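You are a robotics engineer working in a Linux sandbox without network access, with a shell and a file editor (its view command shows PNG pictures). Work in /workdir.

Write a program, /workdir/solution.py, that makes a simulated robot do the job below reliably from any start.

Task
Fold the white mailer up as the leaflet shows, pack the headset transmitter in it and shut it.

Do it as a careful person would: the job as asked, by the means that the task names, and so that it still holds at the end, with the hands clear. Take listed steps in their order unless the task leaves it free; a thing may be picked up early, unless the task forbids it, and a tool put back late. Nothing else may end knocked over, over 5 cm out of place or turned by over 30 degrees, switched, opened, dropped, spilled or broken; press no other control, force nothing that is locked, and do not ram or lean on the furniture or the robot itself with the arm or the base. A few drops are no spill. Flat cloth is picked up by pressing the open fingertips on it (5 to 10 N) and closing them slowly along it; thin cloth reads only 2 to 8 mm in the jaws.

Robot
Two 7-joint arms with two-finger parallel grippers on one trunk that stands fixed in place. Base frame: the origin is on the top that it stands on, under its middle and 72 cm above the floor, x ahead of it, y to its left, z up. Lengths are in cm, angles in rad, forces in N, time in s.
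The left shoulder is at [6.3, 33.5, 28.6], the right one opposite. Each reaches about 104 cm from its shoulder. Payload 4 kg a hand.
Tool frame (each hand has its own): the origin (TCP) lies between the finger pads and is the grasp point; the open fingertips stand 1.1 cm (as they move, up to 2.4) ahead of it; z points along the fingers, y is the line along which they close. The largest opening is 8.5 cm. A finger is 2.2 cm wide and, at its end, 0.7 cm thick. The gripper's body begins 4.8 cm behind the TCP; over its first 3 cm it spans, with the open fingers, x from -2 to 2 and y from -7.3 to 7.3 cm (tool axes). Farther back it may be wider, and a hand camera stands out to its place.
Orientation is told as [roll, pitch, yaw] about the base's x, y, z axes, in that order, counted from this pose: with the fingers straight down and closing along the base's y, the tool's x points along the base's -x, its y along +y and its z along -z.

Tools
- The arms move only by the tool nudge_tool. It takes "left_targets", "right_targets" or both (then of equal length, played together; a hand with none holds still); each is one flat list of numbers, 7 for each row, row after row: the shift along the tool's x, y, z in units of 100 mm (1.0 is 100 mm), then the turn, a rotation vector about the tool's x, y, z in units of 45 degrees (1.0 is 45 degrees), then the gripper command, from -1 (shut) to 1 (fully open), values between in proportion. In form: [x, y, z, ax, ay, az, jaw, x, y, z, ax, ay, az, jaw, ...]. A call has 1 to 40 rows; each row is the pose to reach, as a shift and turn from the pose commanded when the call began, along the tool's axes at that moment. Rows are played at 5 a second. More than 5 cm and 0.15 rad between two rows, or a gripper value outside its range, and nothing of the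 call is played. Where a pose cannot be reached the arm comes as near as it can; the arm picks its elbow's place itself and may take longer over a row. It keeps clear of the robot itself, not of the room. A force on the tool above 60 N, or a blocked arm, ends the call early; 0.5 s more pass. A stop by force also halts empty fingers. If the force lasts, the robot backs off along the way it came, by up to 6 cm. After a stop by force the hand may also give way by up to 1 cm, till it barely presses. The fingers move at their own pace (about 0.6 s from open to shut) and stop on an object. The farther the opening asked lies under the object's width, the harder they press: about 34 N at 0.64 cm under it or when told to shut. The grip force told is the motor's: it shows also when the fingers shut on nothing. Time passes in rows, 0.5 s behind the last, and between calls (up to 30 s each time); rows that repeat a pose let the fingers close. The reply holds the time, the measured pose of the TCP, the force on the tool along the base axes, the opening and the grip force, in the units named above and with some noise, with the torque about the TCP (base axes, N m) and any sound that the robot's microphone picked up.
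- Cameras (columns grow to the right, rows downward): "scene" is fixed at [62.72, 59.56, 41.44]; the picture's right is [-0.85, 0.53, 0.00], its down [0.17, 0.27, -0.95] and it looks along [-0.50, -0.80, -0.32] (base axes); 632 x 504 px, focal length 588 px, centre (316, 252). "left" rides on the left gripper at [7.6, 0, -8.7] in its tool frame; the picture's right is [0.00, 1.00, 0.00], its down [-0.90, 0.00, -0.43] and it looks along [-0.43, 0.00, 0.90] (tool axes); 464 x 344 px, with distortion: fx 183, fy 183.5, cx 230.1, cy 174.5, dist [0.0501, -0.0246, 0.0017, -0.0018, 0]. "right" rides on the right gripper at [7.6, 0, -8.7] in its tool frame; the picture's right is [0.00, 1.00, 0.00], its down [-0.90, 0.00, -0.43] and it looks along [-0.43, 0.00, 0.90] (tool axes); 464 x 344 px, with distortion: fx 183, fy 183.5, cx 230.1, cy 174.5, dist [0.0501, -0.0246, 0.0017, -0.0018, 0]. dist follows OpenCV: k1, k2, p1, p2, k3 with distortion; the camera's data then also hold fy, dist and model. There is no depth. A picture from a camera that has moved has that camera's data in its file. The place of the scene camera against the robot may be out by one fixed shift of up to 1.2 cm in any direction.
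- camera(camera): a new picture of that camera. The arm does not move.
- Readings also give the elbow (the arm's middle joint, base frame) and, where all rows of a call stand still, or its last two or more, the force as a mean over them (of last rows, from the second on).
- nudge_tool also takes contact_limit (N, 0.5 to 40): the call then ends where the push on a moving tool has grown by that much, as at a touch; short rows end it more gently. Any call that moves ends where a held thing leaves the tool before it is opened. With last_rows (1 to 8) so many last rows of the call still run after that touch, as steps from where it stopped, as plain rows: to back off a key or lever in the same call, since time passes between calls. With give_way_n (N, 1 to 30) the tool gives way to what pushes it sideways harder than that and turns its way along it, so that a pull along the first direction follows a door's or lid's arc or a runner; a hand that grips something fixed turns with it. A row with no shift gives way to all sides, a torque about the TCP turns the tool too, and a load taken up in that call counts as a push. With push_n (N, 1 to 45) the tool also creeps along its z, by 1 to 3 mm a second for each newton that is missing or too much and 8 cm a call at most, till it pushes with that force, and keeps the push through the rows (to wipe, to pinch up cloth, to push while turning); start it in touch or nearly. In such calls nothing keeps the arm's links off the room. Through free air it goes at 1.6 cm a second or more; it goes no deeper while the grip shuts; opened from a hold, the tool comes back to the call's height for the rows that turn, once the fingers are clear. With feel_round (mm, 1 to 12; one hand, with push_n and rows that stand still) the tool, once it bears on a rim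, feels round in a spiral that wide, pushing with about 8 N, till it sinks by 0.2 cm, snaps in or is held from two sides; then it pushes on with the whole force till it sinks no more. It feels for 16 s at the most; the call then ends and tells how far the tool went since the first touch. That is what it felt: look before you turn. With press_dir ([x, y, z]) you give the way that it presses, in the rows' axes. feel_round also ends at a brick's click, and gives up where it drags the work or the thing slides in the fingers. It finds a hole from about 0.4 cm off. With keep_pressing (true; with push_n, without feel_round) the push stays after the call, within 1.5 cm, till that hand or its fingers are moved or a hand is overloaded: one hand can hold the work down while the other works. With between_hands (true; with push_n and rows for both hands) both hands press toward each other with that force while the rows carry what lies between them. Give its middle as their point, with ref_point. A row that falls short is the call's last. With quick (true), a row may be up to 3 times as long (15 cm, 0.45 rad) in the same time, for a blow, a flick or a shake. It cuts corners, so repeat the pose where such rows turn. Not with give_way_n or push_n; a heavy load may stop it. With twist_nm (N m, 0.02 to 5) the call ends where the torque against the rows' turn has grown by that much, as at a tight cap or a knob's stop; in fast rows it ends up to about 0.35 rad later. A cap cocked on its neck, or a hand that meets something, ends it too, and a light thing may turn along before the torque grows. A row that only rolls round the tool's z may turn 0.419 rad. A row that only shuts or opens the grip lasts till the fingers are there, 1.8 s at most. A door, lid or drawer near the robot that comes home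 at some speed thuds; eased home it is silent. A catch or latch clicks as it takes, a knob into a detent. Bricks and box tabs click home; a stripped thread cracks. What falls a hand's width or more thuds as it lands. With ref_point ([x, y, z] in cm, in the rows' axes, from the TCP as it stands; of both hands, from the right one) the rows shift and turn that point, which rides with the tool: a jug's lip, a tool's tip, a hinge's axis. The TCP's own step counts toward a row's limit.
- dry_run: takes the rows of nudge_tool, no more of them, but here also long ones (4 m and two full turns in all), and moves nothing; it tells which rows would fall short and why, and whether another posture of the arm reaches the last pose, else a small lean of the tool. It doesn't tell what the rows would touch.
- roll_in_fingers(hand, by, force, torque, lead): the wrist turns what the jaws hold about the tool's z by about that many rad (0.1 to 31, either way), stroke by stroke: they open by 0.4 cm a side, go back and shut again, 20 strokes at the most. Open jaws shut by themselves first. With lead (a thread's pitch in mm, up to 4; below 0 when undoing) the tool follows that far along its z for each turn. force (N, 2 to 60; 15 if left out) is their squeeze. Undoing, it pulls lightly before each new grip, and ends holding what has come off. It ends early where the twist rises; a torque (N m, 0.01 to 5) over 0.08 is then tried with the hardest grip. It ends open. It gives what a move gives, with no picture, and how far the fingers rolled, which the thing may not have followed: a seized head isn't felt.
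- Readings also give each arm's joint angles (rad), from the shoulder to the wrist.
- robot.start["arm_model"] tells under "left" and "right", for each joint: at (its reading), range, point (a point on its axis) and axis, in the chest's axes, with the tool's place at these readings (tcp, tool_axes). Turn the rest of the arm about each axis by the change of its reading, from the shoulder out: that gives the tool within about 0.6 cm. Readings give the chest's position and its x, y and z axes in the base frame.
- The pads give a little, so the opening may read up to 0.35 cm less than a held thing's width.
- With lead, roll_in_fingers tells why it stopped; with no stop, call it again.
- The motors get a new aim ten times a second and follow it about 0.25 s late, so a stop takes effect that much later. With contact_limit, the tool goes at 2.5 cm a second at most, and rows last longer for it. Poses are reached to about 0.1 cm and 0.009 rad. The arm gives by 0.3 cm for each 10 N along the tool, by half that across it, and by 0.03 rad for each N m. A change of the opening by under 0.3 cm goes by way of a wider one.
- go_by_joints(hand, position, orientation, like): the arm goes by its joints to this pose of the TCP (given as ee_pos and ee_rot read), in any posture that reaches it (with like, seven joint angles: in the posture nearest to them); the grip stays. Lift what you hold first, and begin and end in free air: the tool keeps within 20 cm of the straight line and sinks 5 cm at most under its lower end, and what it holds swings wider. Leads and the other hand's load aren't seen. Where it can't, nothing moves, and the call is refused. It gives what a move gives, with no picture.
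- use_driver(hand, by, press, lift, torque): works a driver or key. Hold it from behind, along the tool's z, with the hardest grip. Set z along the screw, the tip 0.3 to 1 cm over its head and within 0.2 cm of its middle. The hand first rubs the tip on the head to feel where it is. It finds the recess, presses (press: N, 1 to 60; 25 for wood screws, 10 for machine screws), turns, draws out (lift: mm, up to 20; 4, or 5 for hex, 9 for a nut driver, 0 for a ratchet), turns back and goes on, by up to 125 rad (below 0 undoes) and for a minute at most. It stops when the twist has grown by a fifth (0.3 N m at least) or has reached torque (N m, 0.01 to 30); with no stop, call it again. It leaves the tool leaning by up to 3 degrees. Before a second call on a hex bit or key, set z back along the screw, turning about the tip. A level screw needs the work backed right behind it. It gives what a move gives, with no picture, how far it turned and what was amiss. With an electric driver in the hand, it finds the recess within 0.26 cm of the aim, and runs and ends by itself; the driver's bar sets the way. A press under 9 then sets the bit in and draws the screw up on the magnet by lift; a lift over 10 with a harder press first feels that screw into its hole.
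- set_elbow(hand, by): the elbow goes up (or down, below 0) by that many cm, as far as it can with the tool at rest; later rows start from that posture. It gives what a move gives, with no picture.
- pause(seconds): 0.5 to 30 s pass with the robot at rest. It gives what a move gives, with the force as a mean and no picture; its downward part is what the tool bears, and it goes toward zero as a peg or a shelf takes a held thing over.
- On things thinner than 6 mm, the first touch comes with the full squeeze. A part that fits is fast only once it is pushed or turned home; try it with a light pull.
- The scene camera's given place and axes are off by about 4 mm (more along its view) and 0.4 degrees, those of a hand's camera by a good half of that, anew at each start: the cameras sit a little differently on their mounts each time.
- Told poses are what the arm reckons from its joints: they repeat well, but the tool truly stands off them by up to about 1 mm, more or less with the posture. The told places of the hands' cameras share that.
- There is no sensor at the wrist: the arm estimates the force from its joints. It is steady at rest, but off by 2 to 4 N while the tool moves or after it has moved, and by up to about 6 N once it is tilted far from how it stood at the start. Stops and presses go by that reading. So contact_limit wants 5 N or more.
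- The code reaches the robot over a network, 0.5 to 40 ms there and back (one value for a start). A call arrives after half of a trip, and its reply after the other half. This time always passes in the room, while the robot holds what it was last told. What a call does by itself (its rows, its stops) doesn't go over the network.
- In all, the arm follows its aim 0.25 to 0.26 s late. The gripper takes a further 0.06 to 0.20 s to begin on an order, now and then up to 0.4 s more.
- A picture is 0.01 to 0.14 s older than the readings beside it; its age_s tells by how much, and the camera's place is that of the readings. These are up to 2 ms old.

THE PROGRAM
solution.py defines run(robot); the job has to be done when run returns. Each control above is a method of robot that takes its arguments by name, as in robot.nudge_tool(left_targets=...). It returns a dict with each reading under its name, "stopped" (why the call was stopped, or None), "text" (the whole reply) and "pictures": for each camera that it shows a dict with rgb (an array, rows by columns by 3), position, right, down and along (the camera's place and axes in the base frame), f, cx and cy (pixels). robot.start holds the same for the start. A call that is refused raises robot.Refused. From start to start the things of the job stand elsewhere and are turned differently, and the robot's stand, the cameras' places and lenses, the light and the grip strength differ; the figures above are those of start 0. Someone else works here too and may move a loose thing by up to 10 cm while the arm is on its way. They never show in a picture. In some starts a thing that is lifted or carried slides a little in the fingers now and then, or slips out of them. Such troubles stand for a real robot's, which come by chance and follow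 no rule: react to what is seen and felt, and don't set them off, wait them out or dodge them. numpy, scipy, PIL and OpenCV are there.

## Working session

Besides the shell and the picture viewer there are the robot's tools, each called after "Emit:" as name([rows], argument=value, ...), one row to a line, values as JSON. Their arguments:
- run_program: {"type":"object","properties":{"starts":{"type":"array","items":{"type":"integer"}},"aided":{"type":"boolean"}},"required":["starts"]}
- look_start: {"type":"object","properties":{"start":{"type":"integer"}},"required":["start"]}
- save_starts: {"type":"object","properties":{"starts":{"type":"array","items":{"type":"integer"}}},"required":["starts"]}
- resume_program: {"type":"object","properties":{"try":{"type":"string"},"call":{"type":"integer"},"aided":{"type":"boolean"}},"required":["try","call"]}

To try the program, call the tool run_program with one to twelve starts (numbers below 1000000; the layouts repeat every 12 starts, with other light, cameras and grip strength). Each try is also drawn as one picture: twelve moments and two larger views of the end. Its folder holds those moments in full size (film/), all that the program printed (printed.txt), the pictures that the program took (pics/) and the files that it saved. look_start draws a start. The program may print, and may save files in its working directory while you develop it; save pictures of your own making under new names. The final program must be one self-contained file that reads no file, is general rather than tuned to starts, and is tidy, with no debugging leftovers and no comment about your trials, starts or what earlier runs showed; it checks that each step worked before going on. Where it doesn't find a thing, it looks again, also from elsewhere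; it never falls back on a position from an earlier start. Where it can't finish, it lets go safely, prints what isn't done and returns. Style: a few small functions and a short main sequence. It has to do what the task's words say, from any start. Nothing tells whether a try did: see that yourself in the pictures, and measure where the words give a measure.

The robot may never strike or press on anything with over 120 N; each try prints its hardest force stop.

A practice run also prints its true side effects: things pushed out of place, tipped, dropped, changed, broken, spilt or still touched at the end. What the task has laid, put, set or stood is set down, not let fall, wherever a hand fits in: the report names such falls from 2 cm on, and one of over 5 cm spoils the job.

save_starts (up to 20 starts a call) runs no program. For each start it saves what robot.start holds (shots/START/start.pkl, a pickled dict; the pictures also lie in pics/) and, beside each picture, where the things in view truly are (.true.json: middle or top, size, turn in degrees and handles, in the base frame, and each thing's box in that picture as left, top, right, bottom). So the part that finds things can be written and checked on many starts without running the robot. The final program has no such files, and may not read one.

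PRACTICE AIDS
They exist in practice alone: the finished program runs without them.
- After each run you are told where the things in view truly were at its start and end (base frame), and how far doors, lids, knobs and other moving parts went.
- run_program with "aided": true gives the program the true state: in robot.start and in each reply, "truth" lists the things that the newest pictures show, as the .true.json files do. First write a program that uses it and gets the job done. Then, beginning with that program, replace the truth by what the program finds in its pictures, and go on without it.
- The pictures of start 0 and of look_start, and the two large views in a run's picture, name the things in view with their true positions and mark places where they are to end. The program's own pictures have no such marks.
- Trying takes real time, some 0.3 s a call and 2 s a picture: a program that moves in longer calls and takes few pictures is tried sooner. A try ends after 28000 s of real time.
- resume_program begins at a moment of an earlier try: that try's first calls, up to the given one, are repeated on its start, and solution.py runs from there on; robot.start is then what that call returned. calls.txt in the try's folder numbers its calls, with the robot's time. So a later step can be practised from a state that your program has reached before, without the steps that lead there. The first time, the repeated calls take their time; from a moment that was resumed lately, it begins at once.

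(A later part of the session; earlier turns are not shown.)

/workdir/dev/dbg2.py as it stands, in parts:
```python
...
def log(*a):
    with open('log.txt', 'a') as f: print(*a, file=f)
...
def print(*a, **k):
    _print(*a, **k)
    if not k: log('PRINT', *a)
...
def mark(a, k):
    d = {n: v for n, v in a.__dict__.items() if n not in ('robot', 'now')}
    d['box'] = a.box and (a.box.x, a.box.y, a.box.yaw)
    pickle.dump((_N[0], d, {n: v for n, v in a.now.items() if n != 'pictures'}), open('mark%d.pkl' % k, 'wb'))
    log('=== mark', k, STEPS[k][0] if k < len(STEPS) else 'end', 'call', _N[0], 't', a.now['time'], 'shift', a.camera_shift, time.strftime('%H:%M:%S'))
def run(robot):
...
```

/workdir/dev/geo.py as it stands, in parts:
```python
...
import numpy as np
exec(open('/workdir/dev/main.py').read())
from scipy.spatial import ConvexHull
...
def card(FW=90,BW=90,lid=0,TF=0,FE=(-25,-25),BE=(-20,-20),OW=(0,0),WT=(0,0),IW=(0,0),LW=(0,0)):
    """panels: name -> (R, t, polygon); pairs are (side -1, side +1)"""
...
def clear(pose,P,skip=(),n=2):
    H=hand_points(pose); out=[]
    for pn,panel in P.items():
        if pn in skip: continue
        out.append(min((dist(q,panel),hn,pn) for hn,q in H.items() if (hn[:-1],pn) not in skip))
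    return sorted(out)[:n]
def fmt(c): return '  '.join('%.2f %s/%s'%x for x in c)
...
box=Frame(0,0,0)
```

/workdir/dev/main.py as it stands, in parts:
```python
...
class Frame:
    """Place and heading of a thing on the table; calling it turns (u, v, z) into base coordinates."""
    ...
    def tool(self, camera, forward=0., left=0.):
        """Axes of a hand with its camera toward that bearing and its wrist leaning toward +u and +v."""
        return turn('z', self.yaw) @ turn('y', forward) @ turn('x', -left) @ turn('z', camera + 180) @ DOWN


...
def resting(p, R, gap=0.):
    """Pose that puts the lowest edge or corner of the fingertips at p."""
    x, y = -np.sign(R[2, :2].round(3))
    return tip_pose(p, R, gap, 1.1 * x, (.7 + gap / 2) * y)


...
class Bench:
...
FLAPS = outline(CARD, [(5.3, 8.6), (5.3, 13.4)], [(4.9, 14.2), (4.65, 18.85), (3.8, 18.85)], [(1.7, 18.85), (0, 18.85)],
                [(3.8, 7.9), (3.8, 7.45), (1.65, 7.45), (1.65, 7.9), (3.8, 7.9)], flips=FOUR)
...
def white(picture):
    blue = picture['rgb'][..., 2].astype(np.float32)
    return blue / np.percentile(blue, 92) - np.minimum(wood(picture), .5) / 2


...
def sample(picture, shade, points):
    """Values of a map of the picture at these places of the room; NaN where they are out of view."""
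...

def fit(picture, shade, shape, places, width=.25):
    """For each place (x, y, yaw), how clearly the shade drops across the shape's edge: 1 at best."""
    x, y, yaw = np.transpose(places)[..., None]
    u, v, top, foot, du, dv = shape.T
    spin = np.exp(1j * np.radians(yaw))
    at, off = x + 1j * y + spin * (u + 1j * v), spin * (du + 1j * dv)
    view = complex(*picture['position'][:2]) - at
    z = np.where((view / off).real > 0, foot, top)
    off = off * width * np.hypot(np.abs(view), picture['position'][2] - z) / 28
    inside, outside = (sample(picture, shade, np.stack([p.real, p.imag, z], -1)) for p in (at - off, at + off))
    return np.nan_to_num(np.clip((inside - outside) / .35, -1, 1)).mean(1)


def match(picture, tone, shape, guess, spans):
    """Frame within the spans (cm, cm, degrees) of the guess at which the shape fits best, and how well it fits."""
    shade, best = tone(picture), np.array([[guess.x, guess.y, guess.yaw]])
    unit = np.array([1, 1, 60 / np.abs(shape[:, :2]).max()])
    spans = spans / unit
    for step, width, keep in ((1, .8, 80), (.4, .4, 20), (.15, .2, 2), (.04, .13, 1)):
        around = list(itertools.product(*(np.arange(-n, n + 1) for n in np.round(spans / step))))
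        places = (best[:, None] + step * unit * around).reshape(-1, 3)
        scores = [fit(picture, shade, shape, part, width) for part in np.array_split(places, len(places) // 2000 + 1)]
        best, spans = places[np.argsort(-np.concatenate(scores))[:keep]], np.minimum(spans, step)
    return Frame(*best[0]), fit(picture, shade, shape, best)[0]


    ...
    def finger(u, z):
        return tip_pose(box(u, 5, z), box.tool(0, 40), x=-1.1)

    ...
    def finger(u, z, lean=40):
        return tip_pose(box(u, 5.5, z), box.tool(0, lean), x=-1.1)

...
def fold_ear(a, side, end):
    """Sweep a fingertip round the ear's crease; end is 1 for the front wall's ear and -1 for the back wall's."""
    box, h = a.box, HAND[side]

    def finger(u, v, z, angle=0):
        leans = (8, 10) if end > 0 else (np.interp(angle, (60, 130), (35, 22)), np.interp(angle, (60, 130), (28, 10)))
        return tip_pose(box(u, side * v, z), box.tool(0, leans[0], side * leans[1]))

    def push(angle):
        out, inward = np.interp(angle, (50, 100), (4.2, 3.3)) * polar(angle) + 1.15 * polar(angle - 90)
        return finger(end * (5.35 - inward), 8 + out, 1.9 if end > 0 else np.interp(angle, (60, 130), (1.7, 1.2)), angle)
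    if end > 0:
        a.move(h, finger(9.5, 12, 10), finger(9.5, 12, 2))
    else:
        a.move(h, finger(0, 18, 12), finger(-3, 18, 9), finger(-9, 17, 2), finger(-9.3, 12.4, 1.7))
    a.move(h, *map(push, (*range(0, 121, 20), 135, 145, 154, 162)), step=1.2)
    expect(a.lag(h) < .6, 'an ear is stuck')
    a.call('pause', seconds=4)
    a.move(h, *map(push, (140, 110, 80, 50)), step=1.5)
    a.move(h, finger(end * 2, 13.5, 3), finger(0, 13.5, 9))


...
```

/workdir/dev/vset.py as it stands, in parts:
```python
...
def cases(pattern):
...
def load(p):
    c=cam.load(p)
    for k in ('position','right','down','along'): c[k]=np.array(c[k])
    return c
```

```bash
cd /workdir && python3 - <<'EOF'
s=open('dev/main.py').read()
old="""        leans = (8, 10) if end > 0 else (np.interp(angle, (60, 130), (35, 22)), np.interp(angle, (60, 130), (28, 10)))
"""
new="""        leans = (8, 10) if end > 0 else [np.interp(angle, (0, 60, 130), way) for way in ((39, 35, 22), (39, 28, 10))]
"""
assert old in s; s=s.replace(old,new)
s=s.replace("finger(-9, 17, 2), finger(-9.3, 12.4, 1.7))","finger(-9.6, 17, 2), finger(-9.8, 13.4, 1.7), finger(-9.3, 12.3, 1.7))")
open('dev/main.py','w').write(s)
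EOF
cat > /tmp/g3.py <<'EOF'
exec(open('/workdir/dev/geo.py').read())
# slide_to_edge hand against the standing lid and front wall
for cam in (0,180):
  for lean in (0,6,10):
    for u in (-1,0,1):
      p=resting(box(u,0,-.05),box.tool(cam,lean),8.5)
      print(cam,lean,u,fmt(clear(p,{k:v for k,v in card(FW=90 if cam==0 else 0,BW=90 if cam==0 else 0).items() if k!='base'},n=3)))
EOF
python3 /tmp/g3.py | head -9; grep -h -A3 "see FLAPS\|see BLANK\|see HALF" runs/030_start*/log.txt | grep -c .; for s in 12 14 15 18 19 21; do echo "## $s"; awk '/=== mark 1/,/=== mark 7/' runs/030_start$s/log.txt | grep "see \|mark" | sed 's/ t .*//; s/|.*//' | tr '\n' ';' | sed 's/see //g; s/\[[0-9]*\] //g; s/=== mark /\n/g' | cut -c1-420; echo; done
```

```text
0 0 -1 -0.03 rear/lid  0.21 base/TF  2.15 spring+/BW
0 0 0 -0.00 rear/lid  1.21 base/TF  2.66 follower+/OW-
0 0 1 0.70 rear/lid  2.15 spring-/FW  2.21 base/TF
0 6 -1 -0.14 rear/lid  0.69 base/TF  1.46 spring+/BW
0 6 0 -0.14 rear/lid  1.54 rear/TF  2.46 spring+/BW
0 6 1 0.63 rear/lid  1.84 rear/TF  2.62 base/FW
0 10 -1 -0.13 rear/lid  1.22 rear/TF  1.76 spring+/BW
0 10 0 0.35 rear/lid  1.56 rear/TF  2.65 follower+/OW-
0 10 1 1.35 rear/lid  2.20 base/FW  2.32 rear/TF
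367
## 12

1 lay out the blank call 4;BLANK 21.01 -1.51 8.0 q=0.80 err -0.21 -0.05 -0.1 ;BLANK 25.89 6.25 2.3 q=0.78 err -0.21 -0.05 0.0 ;BLANK 30.96 11.65 1.9 q=0.81 err -0.22 -0.05 -0.3 ;BLANK 28.69 10.39 -0.8 q=0.78 err -0.23 -0.05 -0.1 ;BLANK 30.11 10.70 -0.9 q=0.77 err -0.17 -0.04 -0.2 ;BLANK 30.06 10.70 -1.0 q=0.82 err -0.22 -0.04 -0.4 ;FLAPS 29.96 10.69 -0.9 q=0.79 err -0.32 -0.05 -0.2 ;BLANK 30.52 10.94 -1.0 q=0.79 err 
2 crease the back wall call 39;FLAPS 30.24 10.80 -0.9 q=0.76 err -0.04 0.06 -0.2 ;FLAPS 30.54 10.85 -0.9 q=0.60 err 0.02 0.09 -0.2 ;
3 raise the front wall call 56;FLAPS 30.54 10.80 -0.9 q=0.61 err 0.02 0.04 -0.2 ;FLAPS 28.56 10.45 0.2 q=0.61 err 0.02 0.05 0.2 ;
4 raise the back wall call 73;FLAPS 28.47 10.56 0.5 q=0.58 err -0.01 0.08 -0.1 ;
5 fold the right side call 86;FLAPS 28.68 10.65 1.6 q=0.69 err -0.10 0.11 -0.1 ;FLAPS 30.21 10.71 -0.1 q=0.69 err -0.07 0.03 -0.1 ;FLAPS 31.41 20.01 15.8 q=0.67 err -0.05 0.26 0.0 ;FLAPS 31.36 19.90 15.7 q=0.58 err -0.10 0.14 -0.0 ;FLAPS 30.41 10.43 2.1 q=0.61 err -0.03 0.03 -0.1 ;FLAPS 28.76 10.70 -1.2 q=0.60 err -0.08 0.10 -0.0 ;
6 fold the left side call 172;HALF_BOX 28.76 10.97 -1.7 q=0.75 err -0.10 0.33 0.1 ;HALF_BOX 29.67 10.46 0.1 q=0.78 err -0.09 0.30 0.1 ;
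7 fold the left wing call 214;
10 pack the transmitter call 266;BOX 24.30 5.42 1.1 q=0.73 err -0.14 0.30 0.0 ;TRANSMITTER 26.33 7.98 92.8 q=0.33 err 3.13 43.88 -40.2 ;TRANSMITTER 23.09 -36.00 -47.3 q=0.92 err -0.11 -0.10 -0.3 ;TRANSMITTER 23.37 -36.21 -46.6 q=0.77 err 0.17 -0.31 0.4 ;TRANSMITTER 21.77 -11.88 -0.6 q=0.78 err -0.23 0.02 -0.6 ;BOX 24.28 5.39 1.1 q=0.71 err -0.16 0.27 -0.1 ;TRANSMITTER 26.17 8.45 92.1 q=0.60 err 1.47 2.85 1.1 ;
11 shut the lid call 297;BOX 24.26 5.40 1.1 q=0.70 err -0.18 0.28 0.0 ;
12 end call 319;

## 14

1 lay out the blank call 4;BLANK 14.54 -3.59 -22.4 q=0.81 err 0.02 0.05 0.1 ;BLANK 14.77 -3.43 -22.5 q=0.83 err 0.25 0.21 0.1 ;BLANK 23.09 1.41 -2.6 q=0.79 err 0.23 0.21 -0.3 ;BLANK 28.00 7.44 -0.9 q=0.80 err 0.18 0.22 -0.3 ;BLANK 30.28 11.05 -0.9 q=0.75 err 0.20 0.29 -0.2 ;BLANK 30.27 11.00 -0.7 q=0.76 err 0.19 0.24 -0.1 ;FLAPS 30.16 11.00 -0.7 q=0.81 err 0.08 0.24 -0.1 ;BLANK 30.58 10.65 -1.0 q=0.69 err 0.50 -0.11 
2 crease the back wall call 35;FLAPS 30.23 10.82 -0.7 q=0.79 err 0.15 0.06 -0.1 ;FLAPS 30.53 10.82 -0.8 q=0.65 err 0.25 0.02 -0.2 ;
3 raise the front wall call 52;FLAPS 30.57 10.83 -0.9 q=0.64 err 0.29 0.03 -0.3 ;
4 raise the back wall call 63;FLAPS 30.56 10.87 -0.6 q=0.61 err 0.32 0.03 -0.1 ;
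5 fold the right side call 76;FLAPS 31.25 10.92 2.4 q=0.69 err 0.19 0.02 0.2 ;FLAPS 28.39 10.59 -1.0 q=0.69 err 0.13 0.01 0.1 ;FLAPS 30.89 10.59 0.6 q=0.70 err 0.21 0.03 0.1 ;FLAPS 28.46 10.61 -0.6 q=0.72 err 0.12 0.03 0.0 ;FLAPS 30.64 10.61 0.6 q=0.72 err 0.16 0.03 -0.0 ;
6 fold the left side call 144;HALF_BOX 30.68 11.15 0.4 q=0.81 err 0.14 0.31 -0.1 ;HALF_BOX 29.83 10.91 0.1 q=0.47 err 0.32 -0.09 -1.7 ;HALF_BOX 29.80 10.90 0.3 q=0.44 err 0.29 -0.10 -1.5 ;HALF_BOX 29.63 10.74 2.1 q=0.48 err 0.14 -0.26 0.3 ;HALF_BOX 29.83 -4.04 -1.2 q=0.25 err 0.34 -15.04 -3.0 ;HALF_BOX 29.61 10.64 2.3 q=0.50 err 0.10 -0.36 0.6 ;HALF_BOX 29.64 10.70 1.7 q=0.48 err 0.13 -0.30 -0.1 ;HALF_BOX 29.68 10.80

## 15

1 lay out the blank call 4;BLANK 16.32 -5.49 9.9 q=0.77 err 0.16 -0.09 0.1 ;BLANK 16.40 -5.34 9.9 q=0.75 err 0.24 0.06 0.1 ;BLANK 21.47 1.88 4.3 q=0.82 err 0.17 -0.02 -0.2 ;BLANK 27.47 8.39 3.0 q=0.82 err 0.21 -0.01 0.1 ;BLANK 29.66 10.90 -0.5 q=0.79 err 0.24 0.00 0.0 ;BLANK 28.77 10.54 -1.3 q=0.82 err 0.21 0.02 -0.1 ;BLANK 28.85 10.54 -1.1 q=0.79 err 0.29 0.02 0.0 ;FLAPS 28.74 10.54 -1.1 q=0.75 err 0.18 0.02 0.0 ;BL
2 crease the back wall call 41;FLAPS 28.56 10.40 -1.2 q=0.73 err -0.00 -0.12 -0.1 ;FLAPS 28.85 10.44 -1.1 q=0.61 err 0.03 -0.08 0.1 ;
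3 raise the front wall call 58;FLAPS 28.85 10.40 -1.3 q=0.61 err 0.03 -0.12 -0.2 ;
4 raise the back wall call 69;FLAPS 28.75 10.51 -0.8 q=0.61 err 0.03 -0.11 -0.1 ;
5 fold the right side call 82;FLAPS 29.04 10.51 0.7 q=0.70 err -0.08 -0.15 0.0 ;
6 fold the left side call 131;HALF_BOX 28.99 10.90 0.5 q=0.79 err -0.13 0.06 -0.1 ;
7 fold the left wing call 168;
10 pack the transmitter call 220;BOX 24.11 5.20 0.3 q=0.72 err -0.11 0.10 0.3 ;TRANSMITTER 26.07 8.31 91.1 q=0.35 err 5.37 44.91 -34.9 ;TRANSMITTER 20.53 -37.03 -53.8 q=0.96 err -0.17 -0.43 0.2 ;TRANSMITTER 20.73 -37.00 -55.6 q=0.85 err 0.03 -0.40 -1.6 ;TRANSMITTER 21.25 -12.30 -1.3 q=0.78 err -0.45 -0.10 -0.3 ;BOX 24.09 5.17 0.4 q=0.67 err -0.13 0.07 0.4 ;TRANSMITTER 27.04 8.21 88.6 q=0.45 err 2.54 2.61 -1.4 ;BOX 24

## 18

1 lay out the blank call 4;BLANK 13.26 0.29 -5.6 q=0.85 err 0.02 0.09 -0.5 ;BLANK 13.34 0.28 -5.7 q=0.95 err 0.10 0.08 -0.6 ;BLANK 21.34 3.68 1.6 q=0.90 err 0.10 0.08 -0.1 ;BLANK 27.87 9.02 2.0 q=0.93 err 0.11 0.04 -0.2 ;BLANK 29.97 10.90 -0.4 q=0.93 err 0.11 0.04 -0.4 ;BLANK 28.87 10.50 -1.6 q=0.94 err 0.05 0.06 -0.4 ;BLANK 28.91 10.54 -1.4 q=0.91 err 0.09 0.10 -0.3 ;FLAPS 28.85 10.58 -1.4 q=0.87 err 0.03 0.14 -0.3 
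2 crease the back wall call 41;FLAPS 28.90 10.36 -1.4 q=0.88 err 0.08 -0.08 -0.3 ;FLAPS 29.15 10.36 -1.4 q=0.72 err 0.11 -0.12 -0.3 ;
3 raise the front wall call 58;FLAPS 29.14 10.36 -1.4 q=0.72 err 0.10 -0.12 -0.2 ;
4 raise the back wall call 69;FLAPS 29.06 10.44 -0.9 q=0.72 err 0.14 -0.12 -0.2 ;
5 fold the right side call 82;FLAPS 29.32 10.48 0.3 q=0.84 err 0.06 -0.12 -0.2 ;
6 fold the left side call 128;HALF_BOX 29.32 10.54 -0.4 q=0.88 err 0.04 -0.16 -0.4 ;
7 fold the left wing call 164;
10 pack the transmitter call 216;BOX 24.56 5.10 0.0 q=0.85 err -0.00 -0.12 0.0 ;TRANSMITTER 26.55 7.71 91.4 q=0.34 err 8.75 32.81 55.4 ;TRANSMITTER 17.74 -25.36 36.6 q=0.85 err -0.06 -0.26 0.6 ;TRANSMITTER 18.06 -25.00 35.9 q=0.83 err 0.26 0.10 -0.1 ;TRANSMITTER 21.88 -12.45 0.0 q=0.78 err -0.32 -0.05 0.0 ;BOX 24.55 5.09 0.1 q=0.82 err -0.01 -0.13 0.1 ;TRANSMITTER 27.54 4.69 89.5 q=0.53 err 2.54 -0.81 -0.5 ;
11 shut the lid call 247;BOX 24.55 5.08 -0.2 q=0.80 err -0.01 -0.14 -0.2 ;
12 end call 271;

## 19

1 lay out the blank call 4;BLANK 16.63 -7.89 -6.6 q=0.95 err 0.19 0.09 0.4 ;BLANK 16.63 -7.94 -6.6 q=0.97 err 0.19 0.04 0.3 ;BLANK 20.22 -0.96 -2.4 q=0.95 err 0.18 0.04 0.0 ;BLANK 23.01 7.72 -0.6 q=0.96 err 0.13 -0.02 0.0 ;BLANK 24.66 11.14 -0.8 q=0.96 err 0.20 0.02 -0.2 ;BLANK 24.61 11.14 -0.8 q=0.97 err 0.15 0.02 -0.1 ;FLAPS 24.65 11.17 -0.8 q=0.90 err 0.19 0.05 -0.1 ;BLANK 24.40 10.75 -0.6 q=0.95 err -0.06 -0.37 0
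2 crease the back wall call 35;FLAPS 24.52 10.96 -0.5 q=0.92 err 0.06 -0.16 0.1 ;FLAPS 24.80 10.99 -0.5 q=0.76 err 0.12 -0.11 0.6 ;
3 raise the front wall call 52;FLAPS 24.82 10.95 -0.7 q=0.76 err 0.14 -0.15 0.5 ;
4 raise the back wall call 63;FLAPS 24.73 11.06 -0.2 q=0.81 err 0.09 -0.14 0.3 ;
5 fold the right side call 76;FLAPS 25.12 11.06 1.6 q=0.89 err -0.00 -0.20 0.5 ;FLAPS 23.51 10.54 -1.1 q=0.88 err 0.03 -0.16 0.0 ;
6 fold the left side call 126;HALF_BOX 23.51 10.68 -1.5 q=0.92 err -0.07 -0.22 -0.4 ;
7 fold the left wing call 164;
10 pack the transmitter call 216;BOX 23.42 4.90 0.1 q=0.87 err 0.00 -0.20 0.1 ;TRANSMITTER 25.37 7.51 90.5 q=0.37 err 25.77 30.41 53.5 ;TRANSMITTER 21.77 -45.31 0.8 q=0.34 err 22.17 -22.41 -36.2 ;TRANSMITTER -0.59 -23.17 37.3 q=0.86 err -0.19 -0.27 0.3 ;TRANSMITTER -0.04 -22.95 36.0 q=0.81 err 0.36 -0.05 -1.0 ;TRANSMITTER 20.74 -12.67 0.7 q=0.78 err -0.36 -0.07 0.7 ;BOX 23.35 4.85 0.4 q=0.87 err -0.07 -0.25 0.4 ;TRAN

## 21

1 lay out the blank call 4;BLANK 21.44 -10.09 10.6 q=0.89 err 0.42 0.29 0.3 ;BLANK 21.33 -9.98 10.6 q=0.90 err 0.31 0.40 0.3 ;BLANK 24.39 -1.49 4.7 q=0.90 err 0.41 0.41 0.2 ;BLANK 26.99 6.77 2.0 q=0.88 err 0.43 0.29 0.2 ;BLANK 29.85 11.39 -0.3 q=0.89 err 0.41 0.35 0.3 ;BLANK 28.99 10.43 -0.9 q=0.89 err 0.43 0.35 0.3 ;BLANK 29.02 10.43 -1.0 q=0.84 err 0.46 0.35 0.1 ;FLAPS 28.91 10.38 -0.8 q=0.84 err 0.35 0.30 0.3 ;BLA
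2 crease the back wall call 41;FLAPS 28.68 10.07 -0.9 q=0.83 err 0.12 -0.01 0.3 ;FLAPS 28.93 10.19 -0.9 q=0.69 err 0.09 0.09 0.3 ;
3 raise the front wall call 58;FLAPS 28.99 10.12 -1.0 q=0.68 err 0.15 0.02 0.1 ;
4 raise the back wall call 69;FLAPS 28.90 10.20 -0.2 q=0.70 err 0.18 0.04 0.5 ;
5 fold the right side call 82;FLAPS 29.45 10.25 1.6 q=0.78 err 0.13 0.03 0.5 ;
6 fold the left side call 131;HALF_BOX 29.38 10.70 1.4 q=0.79 err 0.12 0.33 0.3 ;HALF_BOX 29.21 10.70 0.3 q=0.49 err 0.13 -0.07 -0.3 ;HALF_BOX 28.42 -3.68 -5.3 q=0.26 err -0.66 -14.45 -6.0 ;HALF_BOX 28.34 -3.66 -5.4 q=0.24 err -0.74 -14.44 -6.1 ;HALF_BOX 16.43 3.51 -1.0 q=0.30 err -12.64 -7.26 -1.6 ;HALF_BOX 29.22 10.68 0.3 q=0.51 err 0.14 -0.09 -0.3 ;HALF_BOX 29.13 10.59 1.0 q=0.43 err 0.05 -0.18 0.3 ;HALF_BOX 28.39
```

```bash
cd /workdir && cat > /tmp/s1.py <<'EOF'
import re,glob,numpy as np
rows=[]
for f in sorted(glob.glob('runs/0[23][90]_start*/log.txt')):
    prev=None; mark=0; moved=False; edge=None
    for l in open(f):
        m=re.match(r'=== mark (\d+)',l)
        if m: mark=int(m.group(1)); prev=None
        m=re.search(r'see (\w+) (\S+) (\S+) (\S+) q=(\S+)',l)
        if 'slide_to_edge' in l: moved=True
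        if 'fold_ear' in l or 'PRINT' in l: prev=None
        if m:
            b=np.array([float(m.group(i)) for i in (2,3,4)])
            if 'TABLE' in m.group(1): edge=b[0]; continue
            if prev is not None and moved and mark<7:
                miss=np.array([edge-2.5-prev[0],10.5-prev[1]]); spin=(-1 if mark==1 else 0)-prev[2]
                way=miss/max(1,np.linalg.norm(miss)/7.5)
                if np.linalg.norm(way)<abs(spin)/4: way[1]=np.copysign(min(abs(spin)/4,6),way[1])
                sp=np.clip(spin-way[1]*.6*(mark==1),-22,22); d=b-prev
                rows.append((mark>1,np.linalg.norm(way),mark,*way,*d[:2],d[:2]@way/(way@way),spin,sp,d[2]))
            prev=b; moved=False
for r in sorted(rows): print('m%d way %5.1f %5.1f got %5.1f %5.1f ratio %.2f  spin %5.1f cmd %5.1f got %5.1f'%r[2:])
EOF
python3 /tmp/s1.py
```

```text
m1 way  -0.6  -0.4 got  -0.9  -0.4 ratio 1.32  spin  -0.5 cmd  -0.3 got  -0.8
m1 way  -0.7  -0.4 got  -1.1  -0.4 ratio 1.44  spin  -0.6 cmd  -0.4 got  -1.2
m1 way   0.8   0.1 got   1.4   0.3 ratio 1.73  spin  -0.2 cmd  -0.3 got  -0.1
m1 way  -0.6  -0.9 got  -0.9  -1.0 ratio 1.19  spin  -0.7 cmd  -0.2 got  -0.6
m1 way  -1.3  -0.4 got  -2.1  -0.3 ratio 1.45  spin  -1.0 cmd  -0.7 got  -1.0
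m1 way  -1.4  -1.2 got  -2.3  -1.3 ratio 1.39  spin  -2.9 cmd  -2.2 got  -2.7
m1 way  -0.6  -1.9 got  -0.9  -2.2 ratio 1.18  spin  -0.4 cmd   0.7 got  -0.1
m1 way   1.4   1.5 got   2.0   2.0 ratio 1.41  spin  -5.9 cmd  -6.8 got  -5.5
m1 way   1.4   1.5 got   2.1   1.9 ratio 1.37  spin  -3.0 cmd  -3.9 got  -2.4
m1 way  -1.0   2.1 got  -1.5   2.4 ratio 1.24  spin  -0.9 cmd  -2.1 got  -1.2
m1 way   1.6  -2.1 got   2.6  -2.2 ratio 1.26  spin  -8.3 cmd  -7.1 got  -7.4
m1 way   1.6   2.1 got   2.2   2.5 ratio 1.25  spin  -4.0 cmd  -5.3 got  -3.5
m1 way   1.1   2.6 got   1.5   3.1 ratio 1.22  spin  -1.7 cmd  -3.3 got  -1.9
m1 way   1.2   2.8 got   1.6   3.4 ratio 1.26  spin  -0.4 cmd  -2.1 got  -0.2
m1 way   1.6   3.1 got   2.3   3.6 ratio 1.23  spin  -0.1 cmd  -1.9 got   0.0
m1 way   2.3   3.7 got   2.9   4.6 ratio 1.25  spin  -3.0 cmd  -5.2 got  -2.3
m1 way   3.6   4.2 got   5.1   5.4 ratio 1.32  spin  -3.3 cmd  -5.8 got  -0.4
m1 way   4.8   3.7 got   6.2   4.1 ratio 1.22  spin  -3.0 cmd  -5.2 got  -2.0
m1 way   2.5   7.1 got   2.6   8.0 ratio 1.12  spin  -0.5 cmd  -4.7 got   1.2
m1 way   2.8   7.0 got   2.6   8.3 ratio 1.15  spin  -5.7 cmd  -9.9 got  -2.7
m1 way   2.8   6.9 got   3.6   7.0 ratio 1.04  spin   5.6 cmd   1.4 got   4.2
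m1 way   4.4   6.1 got   4.5   7.9 ratio 1.21  spin -15.1 cmd -18.7 got  -9.2
m1 way   4.7   5.9 got   5.1   7.2 ratio 1.17  spin -10.9 cmd -14.4 got  -5.6
m1 way   4.9   5.6 got   4.9   7.5 ratio 1.18  spin -17.9 cmd -21.3 got  -9.6
m1 way   6.3   4.0 got   8.0   3.4 ratio 1.14  spin   4.7 cmd   2.3 got   7.3
m1 way   4.3   6.1 got   4.9   7.8 ratio 1.22  spin  -9.0 cmd -12.7 got  -5.7
m1 way   4.4   6.1 got   4.9   6.0 ratio 1.04  spin   1.6 cmd  -2.0 got   1.7
m1 way   5.5   5.1 got   8.3   4.8 ratio 1.25  spin  21.5 cmd  18.4 got  19.9
m1 way   5.9   4.7 got   7.4   6.1 ratio 1.28  spin  -7.4 cmd -10.2 got  -4.4
m1 way   2.4   7.1 got   2.8   8.7 ratio 1.22  spin   1.4 cmd  -2.9 got   1.8
m1 way   2.7   7.0 got   3.1   8.5 ratio 1.20  spin -11.6 cmd -15.8 got  -5.9
m1 way   2.9   6.9 got   4.0   7.7 ratio 1.15  spin   5.7 cmd   1.6 got   6.2
m1 way   3.7   6.5 got   3.7   8.6 ratio 1.23  spin -25.3 cmd -22.0 got -10.2
m1 way   4.4   6.1 got   4.2   7.4 ratio 1.12  spin -28.4 cmd -22.0 got -10.5
m1 way   5.0   5.6 got   6.0   6.5 ratio 1.18  spin  -5.3 cmd  -8.7 got  -1.3
m1 way   5.7   4.9 got   6.5   5.3 ratio 1.12  spin  -2.6 cmd  -5.5 got   0.4
m5 way   0.8  -0.2 got   1.5   0.1 ratio 1.75  spin  -1.6 cmd  -1.6 got  -1.7
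m5 way  -0.9   0.1 got  -1.6   0.3 ratio 1.87  spin  -2.1 cmd  -2.1 got  -3.3
m6 way   0.8  -0.5 got   0.9  -0.5 ratio 1.17  spin   1.7 cmd   1.7 got   1.8
m3 way  -1.0  -0.3 got  -2.0  -0.4 ratio 1.88  spin   0.9 cmd   0.9 got   1.1
m5 way  -0.9  -0.6 got  -1.6  -0.5 ratio 1.50  spin  -1.6 cmd  -1.6 got  -2.7
m5 way   1.2  -0.1 got   2.2   0.0 ratio 1.82  spin   0.6 cmd   0.6 got   1.2
m5 way  -1.2  -0.1 got  -2.4   0.0 ratio 1.95  spin  -0.6 cmd  -0.6 got  -1.2
m5 way   1.3  -0.1 got   2.5   0.0 ratio 1.97  spin   1.0 cmd   1.0 got   1.6
m5 way  -1.6  -0.4 got  -2.9  -0.3 ratio 1.72  spin  -2.4 cmd  -2.4 got  -3.4
m5 way  -1.4  -7.4 got  -0.9  -9.5 ratio 1.26  spin -15.7 cmd -15.7 got -13.6
```

```bash
cd /workdir && cat dev/vset.py dev/vsum.py; nproc; time python3 dev/vsum.py '030*' HALF_BOX,BOX
```

```text
"""(picture, shape, truth, logged) from the logs of aided runs"""
import glob, re, sys, numpy as np
sys.path.insert(0,'/workdir/dev'); import cam
def cases(pattern):
    for d in sorted(glob.glob('/workdir/runs/'+pattern)):
        pics=sorted(glob.glob(d+'/pics/*_right.png'),key=lambda f:int(f.split('/')[-1].split('_')[0]))
        pics=[p for p in pics if not p.endswith('/000_right.png')]
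        lines=[l for l in open(d+'/log.txt') if ' see ' in l or ' shows ' in l]
        if len(pics)!=len(lines): print('mismatch',d,len(pics),len(lines)); continue
        for p,l in zip(pics,lines):
            m=re.search(r'see (\w+) (\S+) (\S+) (\S+) q=(\S+) err (\S+) (\S+) (\S+)',l)
            if m:
                v=np.array(m.groups()[1:],float); yield p,m.group(1),v[:3]-v[4:],v[:4]
def load(p):
    c=cam.load(p)
    for k in ('position','right','down','along'): c[k]=np.array(c[k])
    return c
import sys,time; exec(open('/workdir/dev/main.py').read()); exec(open('/workdir/dev/vset.py').read())
if len(sys.argv)>3: exec(sys.argv[3])
names=sys.argv[2].split(','); rng=np.random.default_rng(0); G={}
for p,n,t,old in cases(sys.argv[1]):
    if n not in names: continue
    c=load(p); key=(n,p.split('/')[3],int(round(c['position'][2]/6)*6),'front' if c['along'][0]<0 else 'back')
    if len(G.get(key,[]))>=3: continue
    f,q=match(c,white,globals()[n],Frame(*(t+rng.uniform(-1,1,3)*[3,3,5])),(13,16,45))
    G.setdefault(key,[]).append((q,f.x-t[0],f.y-t[1],(f.yaw-t[2]+90)%180-90))
for k,v in sorted(G.items()):
    v=np.array(v); print(*k,len(v),'q %.2f-%.2f'%(v[:,0].min(),v[:,0].max()),'mean',v[:,1:].mean(0).round(2),'max',np.abs(v[:,1:]).max(0).round(2))
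2
BOX 030_start12 24 front 3 q 0.70-0.77 mean [-0.42  0.15  0.35] max [0.45 0.17 0.52]
BOX 030_start15 24 front 3 q 0.72-0.74 mean [0.1  0.22 0.13] max [0.13 0.26 0.22]
BOX 030_start18 24 front 3 q 0.84-0.85 mean [-0.04  0.06 -0.05] max [0.06 0.09 0.28]
BOX 030_start19 24 front 3 q 0.91-0.93 mean [0.08 0.   0.03] max [0.12 0.03 0.43]
HALF_BOX 030_start12 24 front 2 q 0.76-0.76 mean [-0.37  0.2   0.15] max [0.39 0.22 0.18]
HALF_BOX 030_start14 24 front 3 q 0.49-0.81 mean [-0.01  0.06  0.29] max [0.02 0.48 0.68]
HALF_BOX 030_start14 30 front 2 q 0.49-0.49 mean [-0.02 -0.12  0.42] max [0.02 0.15 0.49]
HALF_BOX 030_start14 36 front 2 q 0.47-0.48 mean [ 0.02 -0.08  0.17] max [0.04 0.1  0.26]
HALF_BOX 030_start14 42 front 2 q 0.26-0.43 mean [-6.7  -2.16  0.31] max [13.44  4.32  0.48]
HALF_BOX 030_start15 24 front 1 q 0.79-0.79 mean [ 0.1   0.22 -0.13] max [0.1  0.22 0.13]
HALF_BOX 030_start18 24 front 1 q 0.87-0.87 mean [ 0.02  0.06 -0.27] max [0.02 0.06 0.27]
HALF_BOX 030_start19 24 front 1 q 0.92-0.92 mean [ 0.09 -0.01 -0.46] max [0.09 0.01 0.46]
HALF_BOX 030_start21 24 front 3 q 0.49-0.80 mean [ 0.31  0.34 -0.05] max [0.32 0.62 0.32]
HALF_BOX 030_start21 30 front 2 q 0.25-0.43 mean [0.09 2.25 2.53] max [0.24 4.38 4.88]
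HALF_BOX 030_start21 36 front 2 q 0.40-0.41 mean [0.26 0.15 0.14] max [0.27 0.18 0.28]
HALF_BOX 030_start21 42 front 2 q 0.25-0.30 mean [-11.39  -6.97   3.49] max [12.4   7.05  8.01]
real	0m16.873s
user	0m12.341s
sys	0m5.310s
```

```bash
cd /workdir && cat > /tmp/v1.py <<'EOF'
exec(open('/workdir/dev/main.py').read()); exec(open('/workdir/dev/vset.py').read())
ims=[];seen=set()
for p,n,t,old in cases('030*'):
    key=(p.split('/')[3],n)
    if n not in('BOX','HALF_BOX') or key in seen or key[0][-2:] not in ('12','21','18'): continue
    seen.add(key); c=load(p); w=white(c)
    a=c['rgb'][20:250,60:400,::-1]; b=cv2.cvtColor(np.uint8(np.clip(w[20:250,60:400]*170+70,0,255)),cv2.COLOR_GRAY2BGR)
    ims.append(np.vstack([a,b]))
cv2.imwrite('/tmp/a.png',cv2.resize(np.hstack(ims),None,fx=1.15,fy=1.15))
EOF
python3 /tmp/v1.py
```

```text
(no output)
```

View /tmp/a.png

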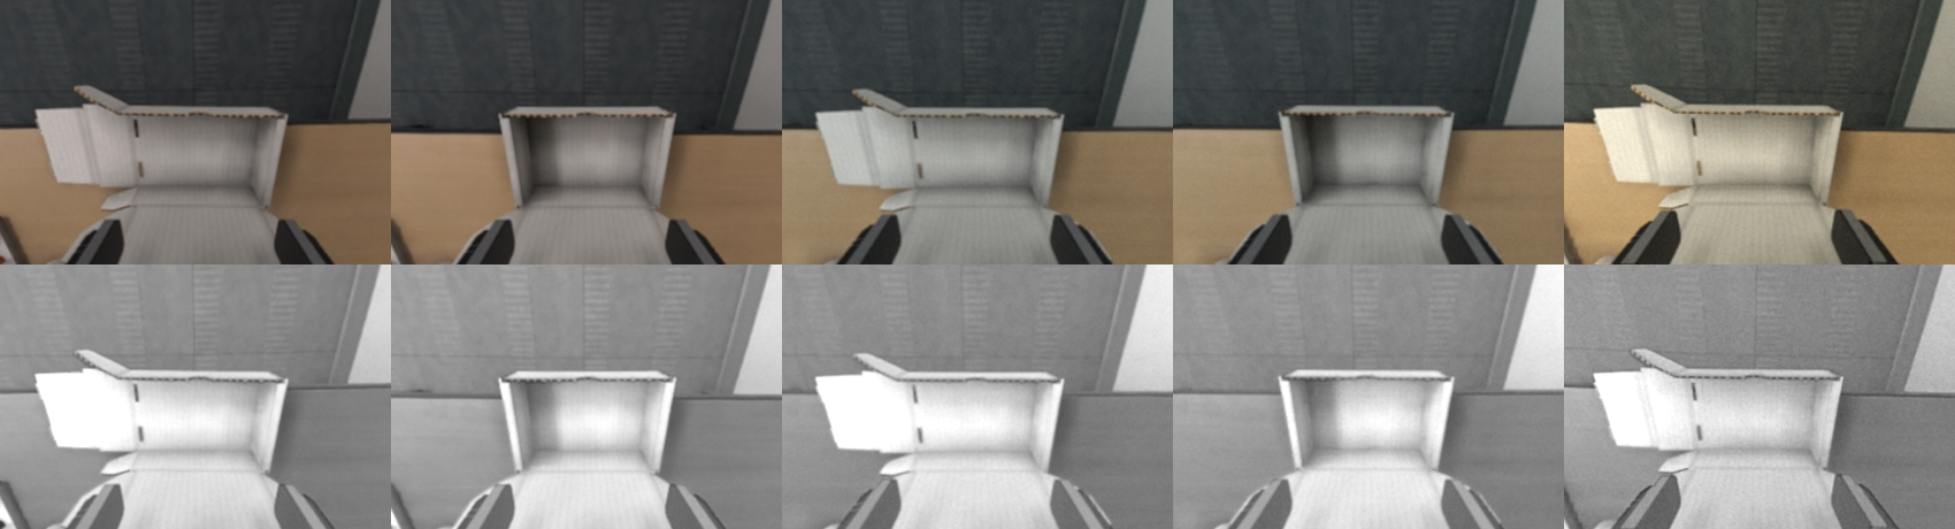

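```bash
cd /workdir && cat > dev/vfine.py <<'EOF'
"""errors of the fine fit for several scores, with the camera calibration redone for each"""
import sys; exec(open('/workdir/dev/main.py').read()); exec(open('/workdir/dev/vset.py').read())
src=open('/workdir/dev/main.py').read(); fsrc=src[src.index('def fit('):src.index('def match(')]
C={}
for pat in sys.argv[1].split(','):
    for p,n,t,old in cases(pat):
        if old[3]>.55 and n!='TRANSMITTER': C.setdefault(p.split('/')[3],[]).append((load(p),n,t))
def fine(c,shape,t,widths):
    shade=white(c); best=np.array([t+[.1,-.1,.3]]); unit=np.array([1,1,60/np.abs(shape[:,:2]).max()])
    for step,width,n in ((.15,widths[0],5),(.04,widths[1],4)):
        places=(best[:,None]+step*unit*list(itertools.product(np.arange(-n,n+1),repeat=3))).reshape(-1,3)
        best=places[[np.argmax(fit2(c,shade,shape,places,width))]]
    return best[0]
for name,expr,widths in eval(sys.argv[2]):
    exec(fsrc.replace('def fit(','def fit2(').replace('np.clip((inside - outside) / .35, -1, 1)','(lambda d:%s)(inside - outside)'%expr))
    E={}
    for run,cs in C.items():
        k=[i for i,x in enumerate(cs) if x[1]=='FLAPS'][:2]
        v=[fine(cs[i][0],FLAPS,cs[i][2],widths)[:2] for i in k]; err=(v[1]-v[0])/2
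        for c,n,t in cs[k[1]+1:]:
            c=dict(c); c['position']=c['position']+np.r_[err,0]*(1 if c['along'][0]<0 else -1)
            E.setdefault((n,'front' if c['along'][0]<0 else 'back'),{}).setdefault(run,[]).append(fine(c,globals()[n],t,widths)-t)
    print(name,widths)
    for key,d in sorted(E.items()):
        v=np.array([np.mean(x,0) for x in d.values()]); print('  ',*key,len(v),'mean',v.mean(0).round(2),'sd',v.std(0).round(2),'max',np.abs(np.vstack(list(d.values()))).max(0).round(2))
EOF
time python3 dev/vfine.py '029*,030*' "[('clip','np.clip(d/.35,-1,1)',(.2,.13)),('tanh','np.tanh(d/.35)',(.2,.13)),('tanh.7','np.tanh(d/.7)',(.2,.13)),('tanh.35w','np.tanh(d/.35)',(.15,.08))]"
```

```text
clip (0.2, 0.13)
   BOX front 7 mean [-0.12 -0.02  0.08] sd [0.08 0.15 0.12] max [0.27 0.32 0.59]
   FLAPS back 10 mean [ 0.05 -0.03  0.07] sd [0.12 0.08 0.22] max [0.33 0.18 0.55]
   FLAPS front 10 mean [ 0.   -0.01  0.08] sd [0.1  0.09 0.27] max [0.21 0.28 0.55]
   HALF_BOX front 10 mean [-0.06  0.06 -0.25] sd [0.12 0.2  0.3 ] max [0.24 0.35 0.65]
tanh (0.2, 0.13)
   BOX front 7 mean [-0.1   0.01  0.08] sd [0.08 0.14 0.12] max [0.27 0.32 0.59]
   FLAPS back 10 mean [ 0.05 -0.03  0.06] sd [0.12 0.08 0.21] max [0.33 0.18 0.55]
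   FLAPS front 10 mean [ 0.01 -0.01  0.09] sd [0.1  0.09 0.26] max [0.21 0.28 0.55]
   HALF_BOX front 10 mean [-0.05  0.06 -0.26] sd [0.12 0.2  0.29] max [0.24 0.39 0.78]
tanh.7 (0.2, 0.13)
   BOX front 7 mean [-0.1   0.    0.05] sd [0.09 0.15 0.08] max [0.28 0.31 0.59]
   FLAPS back 10 mean [ 0.05 -0.03  0.03] sd [0.12 0.07 0.23] max [0.37 0.14 0.55]
   FLAPS front 10 mean [ 0.01 -0.01  0.02] sd [0.1  0.09 0.24] max [0.22 0.31 0.43]
   HALF_BOX front 10 mean [-0.05  0.07 -0.27] sd [0.12 0.2  0.22] max [0.2  0.39 0.65]
tanh.35w (0.15, 0.08)
   BOX front 7 mean [-0.12 -0.    0.07] sd [0.09 0.16 0.12] max [0.31 0.31 0.59]
   FLAPS back 10 mean [ 0.07 -0.03  0.04] sd [0.13 0.07 0.23] max [0.36 0.14 0.69]
   FLAPS front 10 mean [ 0.01 -0.02  0.02] sd [0.1  0.09 0.25] max [0.25 0.27 0.43]
   HALF_BOX front 10 mean [-0.06  0.06 -0.24] sd [0.13 0.2  0.23] max [0.24 0.35 0.65]
real	0m17.420s
user	0m12.544s
sys	0m5.013s
```

```bash
cd /workdir && python3 - <<'EOF'
s=open('dev/vfine.py').read()
s=s.replace("""        v=[fine(cs[i][0],FLAPS,cs[i][2],widths)[:2] for i in k]; err=(v[1]-v[0])/2
""","""        up=lambda c,dz:dict(c,position=c['position']+[0,0,dz]); S=globals()[sys.argv[3]]
        def Q(dz): return sum(fit2(up(cs[i][0],dz),white(cs[i][0]),S,[fine(up(cs[i][0],dz),S,cs[i][2],widths)],widths[1])[0] for i in k)
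        zs=np.linspace(-.8,.8,17); qs=[Q(z) for z in zs]; dz=zs[np.argmax(qs)]; print(run,'dz %.1f'%dz,end='; ')
        cs=[(up(c,dz),n,t) for c,n,t in cs]
        v=[fine(cs[i][0],FLAPS,cs[i][2],widths)[:2] for i in k]; err=(v[1]-v[0])/2
""")
s=s.replace("print(name,widths)","print('\\n',name,widths)")
open('dev/vfine.py','w').write(s)
EOF
time python3 dev/vfine.py '029*,030*' "[('tanh','np.tanh(d/.35)',(.2,.13)),('tanh.7','np.tanh(d/.7)',(.2,.13))]" FLAPS;  python3 dev/vfine.py '029*,030*' "[('tanh','np.tanh(d/.35)',(.2,.13))]" BLANK
```

```text
029_start1 dz 0.3; 029_start11 dz 0.1; 029_start4 dz 0.3; 029_start7 dz 0.0; 030_start12 dz -0.6; 030_start14 dz -0.6; 030_start15 dz -0.6; 030_start18 dz -0.3; 030_start19 dz -0.1; 030_start21 dz -0.4; 
 tanh (0.2, 0.13)
   BOX front 7 mean [-0.13 -0.08  0.05] sd [0.09 0.09 0.09] max [0.27 0.25 0.48]
   FLAPS back 10 mean [ 0.02 -0.03  0.06] sd [0.11 0.08 0.21] max [0.21 0.18 0.55]
   FLAPS front 10 mean [-0.   -0.02  0.04] sd [0.09 0.09 0.27] max [0.18 0.14 0.52]
   HALF_BOX front 10 mean [-0.08 -0.05 -0.38] sd [0.11 0.1  0.17] max [0.24 0.21 0.78]
029_start1 dz 0.3; 029_start11 dz 0.0; 029_start4 dz 0.3; 029_start7 dz 0.0; 030_start12 dz -0.6; 030_start14 dz -0.6; 030_start15 dz -0.6; 030_start18 dz -0.3; 030_start19 dz -0.1; 030_start21 dz -0.4; 
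 tanh.7 (0.2, 0.13)
   BOX front 7 mean [-0.12 -0.08  0.04] sd [0.09 0.09 0.09] max [0.28 0.25 0.48]
   FLAPS back 10 mean [ 0.03 -0.02  0.05] sd [0.11 0.08 0.21] max [0.21 0.14 0.55]
   FLAPS front 10 mean [ 0.01 -0.02  0.04] sd [0.1  0.09 0.28] max [0.18 0.14 0.55]
   HALF_BOX front 10 mean [-0.07 -0.05 -0.36] sd [0.11 0.11 0.14] max [0.2  0.21 0.65]
029_start1 dz 0.3; 029_start11 dz 0.1; 029_start4 dz 0.3; 029_start7 dz 0.0; 030_start12 dz -0.6; 030_start14 dz -0.6; 030_start15 dz -0.6; 030_start18 dz -0.3; 030_start19 dz -0.1; 030_start21 dz -0.4; 
 tanh (0.2, 0.13)
   BOX front 7 mean [-0.13 -0.08  0.05] sd [0.09 0.09 0.09] max [0.27 0.25 0.48]
   FLAPS back 10 mean [ 0.02 -0.03  0.06] sd [0.11 0.08 0.21] max [0.21 0.18 0.55]
   FLAPS front 10 mean [-0.   -0.02  0.04] sd [0.09 0.09 0.27] max [0.18 0.14 0.52]
   HALF_BOX front 10 mean [-0.08 -0.05 -0.38] sd [0.11 0.1  0.17] max [0.24 0.21 0.78]
real	0m35.916s
user	0m25.731s
sys	0m10.965s
```

```bash
cd /workdir && cat > /tmp/v2.py <<'EOF'
exec(open('/workdir/dev/main.py').read()); exec(open('/workdir/dev/vset.py').read())
ims=[]
for p,n,t,old in cases('030*'):
    if n!='BOX': continue
    c=load(p); box=Frame(*t)
    grid=np.array([[box(u,v,2.5) for u in np.linspace(-2.5,2.5,11)] for v in np.linspace(-5,5,21)])
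    blue=c['rgb'][...,2].astype(np.float32); val=sample(c,blue/np.percentile(blue,92),grid)
    print(p[14:],np.percentile(val,[5,25,50,75]).round(2),(val<.3).mean().round(2))
    if (val<.3).mean()>.1 and len(ims)<4: ims.append(c['rgb'][60:260,130:330,::-1])
cv2.imwrite('/tmp/a.png',cv2.resize(np.hstack(ims),None,fx=1.6,fy=1.6))
EOF
python3 /tmp/v2.py | awk '{k=substr($1,1,12); if (k!=pk || $NF!=pv) print; pk=k; pv=$NF}'
```

```text
030_start12/pics/251_right.png [0.59 0.87 1.02 1.09] 0.0
030_start12/pics/334_right.png [0.3  0.35 0.49 0.65] 0.04
030_start12/pics/338_right.png [0.31 0.35 0.48 0.69] 0.05
030_start15/pics/200_right.png [0.6  0.98 1.07 1.14] 0.0
030_start15/pics/284_right.png [0.34 0.4  0.53 0.7 ] 0.02
030_start18/pics/196_right.png [0.55 0.87 0.95 1.03] 0.0
030_start18/pics/280_right.png [0.3  0.35 0.46 0.59] 0.04
030_start19/pics/196_right.png [0.58 0.98 1.09 1.17] 0.0
030_start19/pics/282_right.png [0.32 0.38 0.52 0.71] 0.04
030_start19/pics/293_right.png [0.34 0.39 0.49 0.71] 0.03Traceback (most recent call last):
  File "/tmp/v2.py", line 10, in <module>
    cv2.imwrite('/tmp/a.png',cv2.resize(np.hstack(ims),None,fx=1.6,fy=1.6))
                                        ~~~~~~~~~^^^^^
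    return _nx.concatenate(arrs, 1, dtype=dtype, casting=casting)
           ~~~~~~~~~~~~~~~^^^^^^^^^^^^^^^^^^^^^^^^^^^^^^^^^^^^^^^
ValueError: need at least one array to concatenate
```

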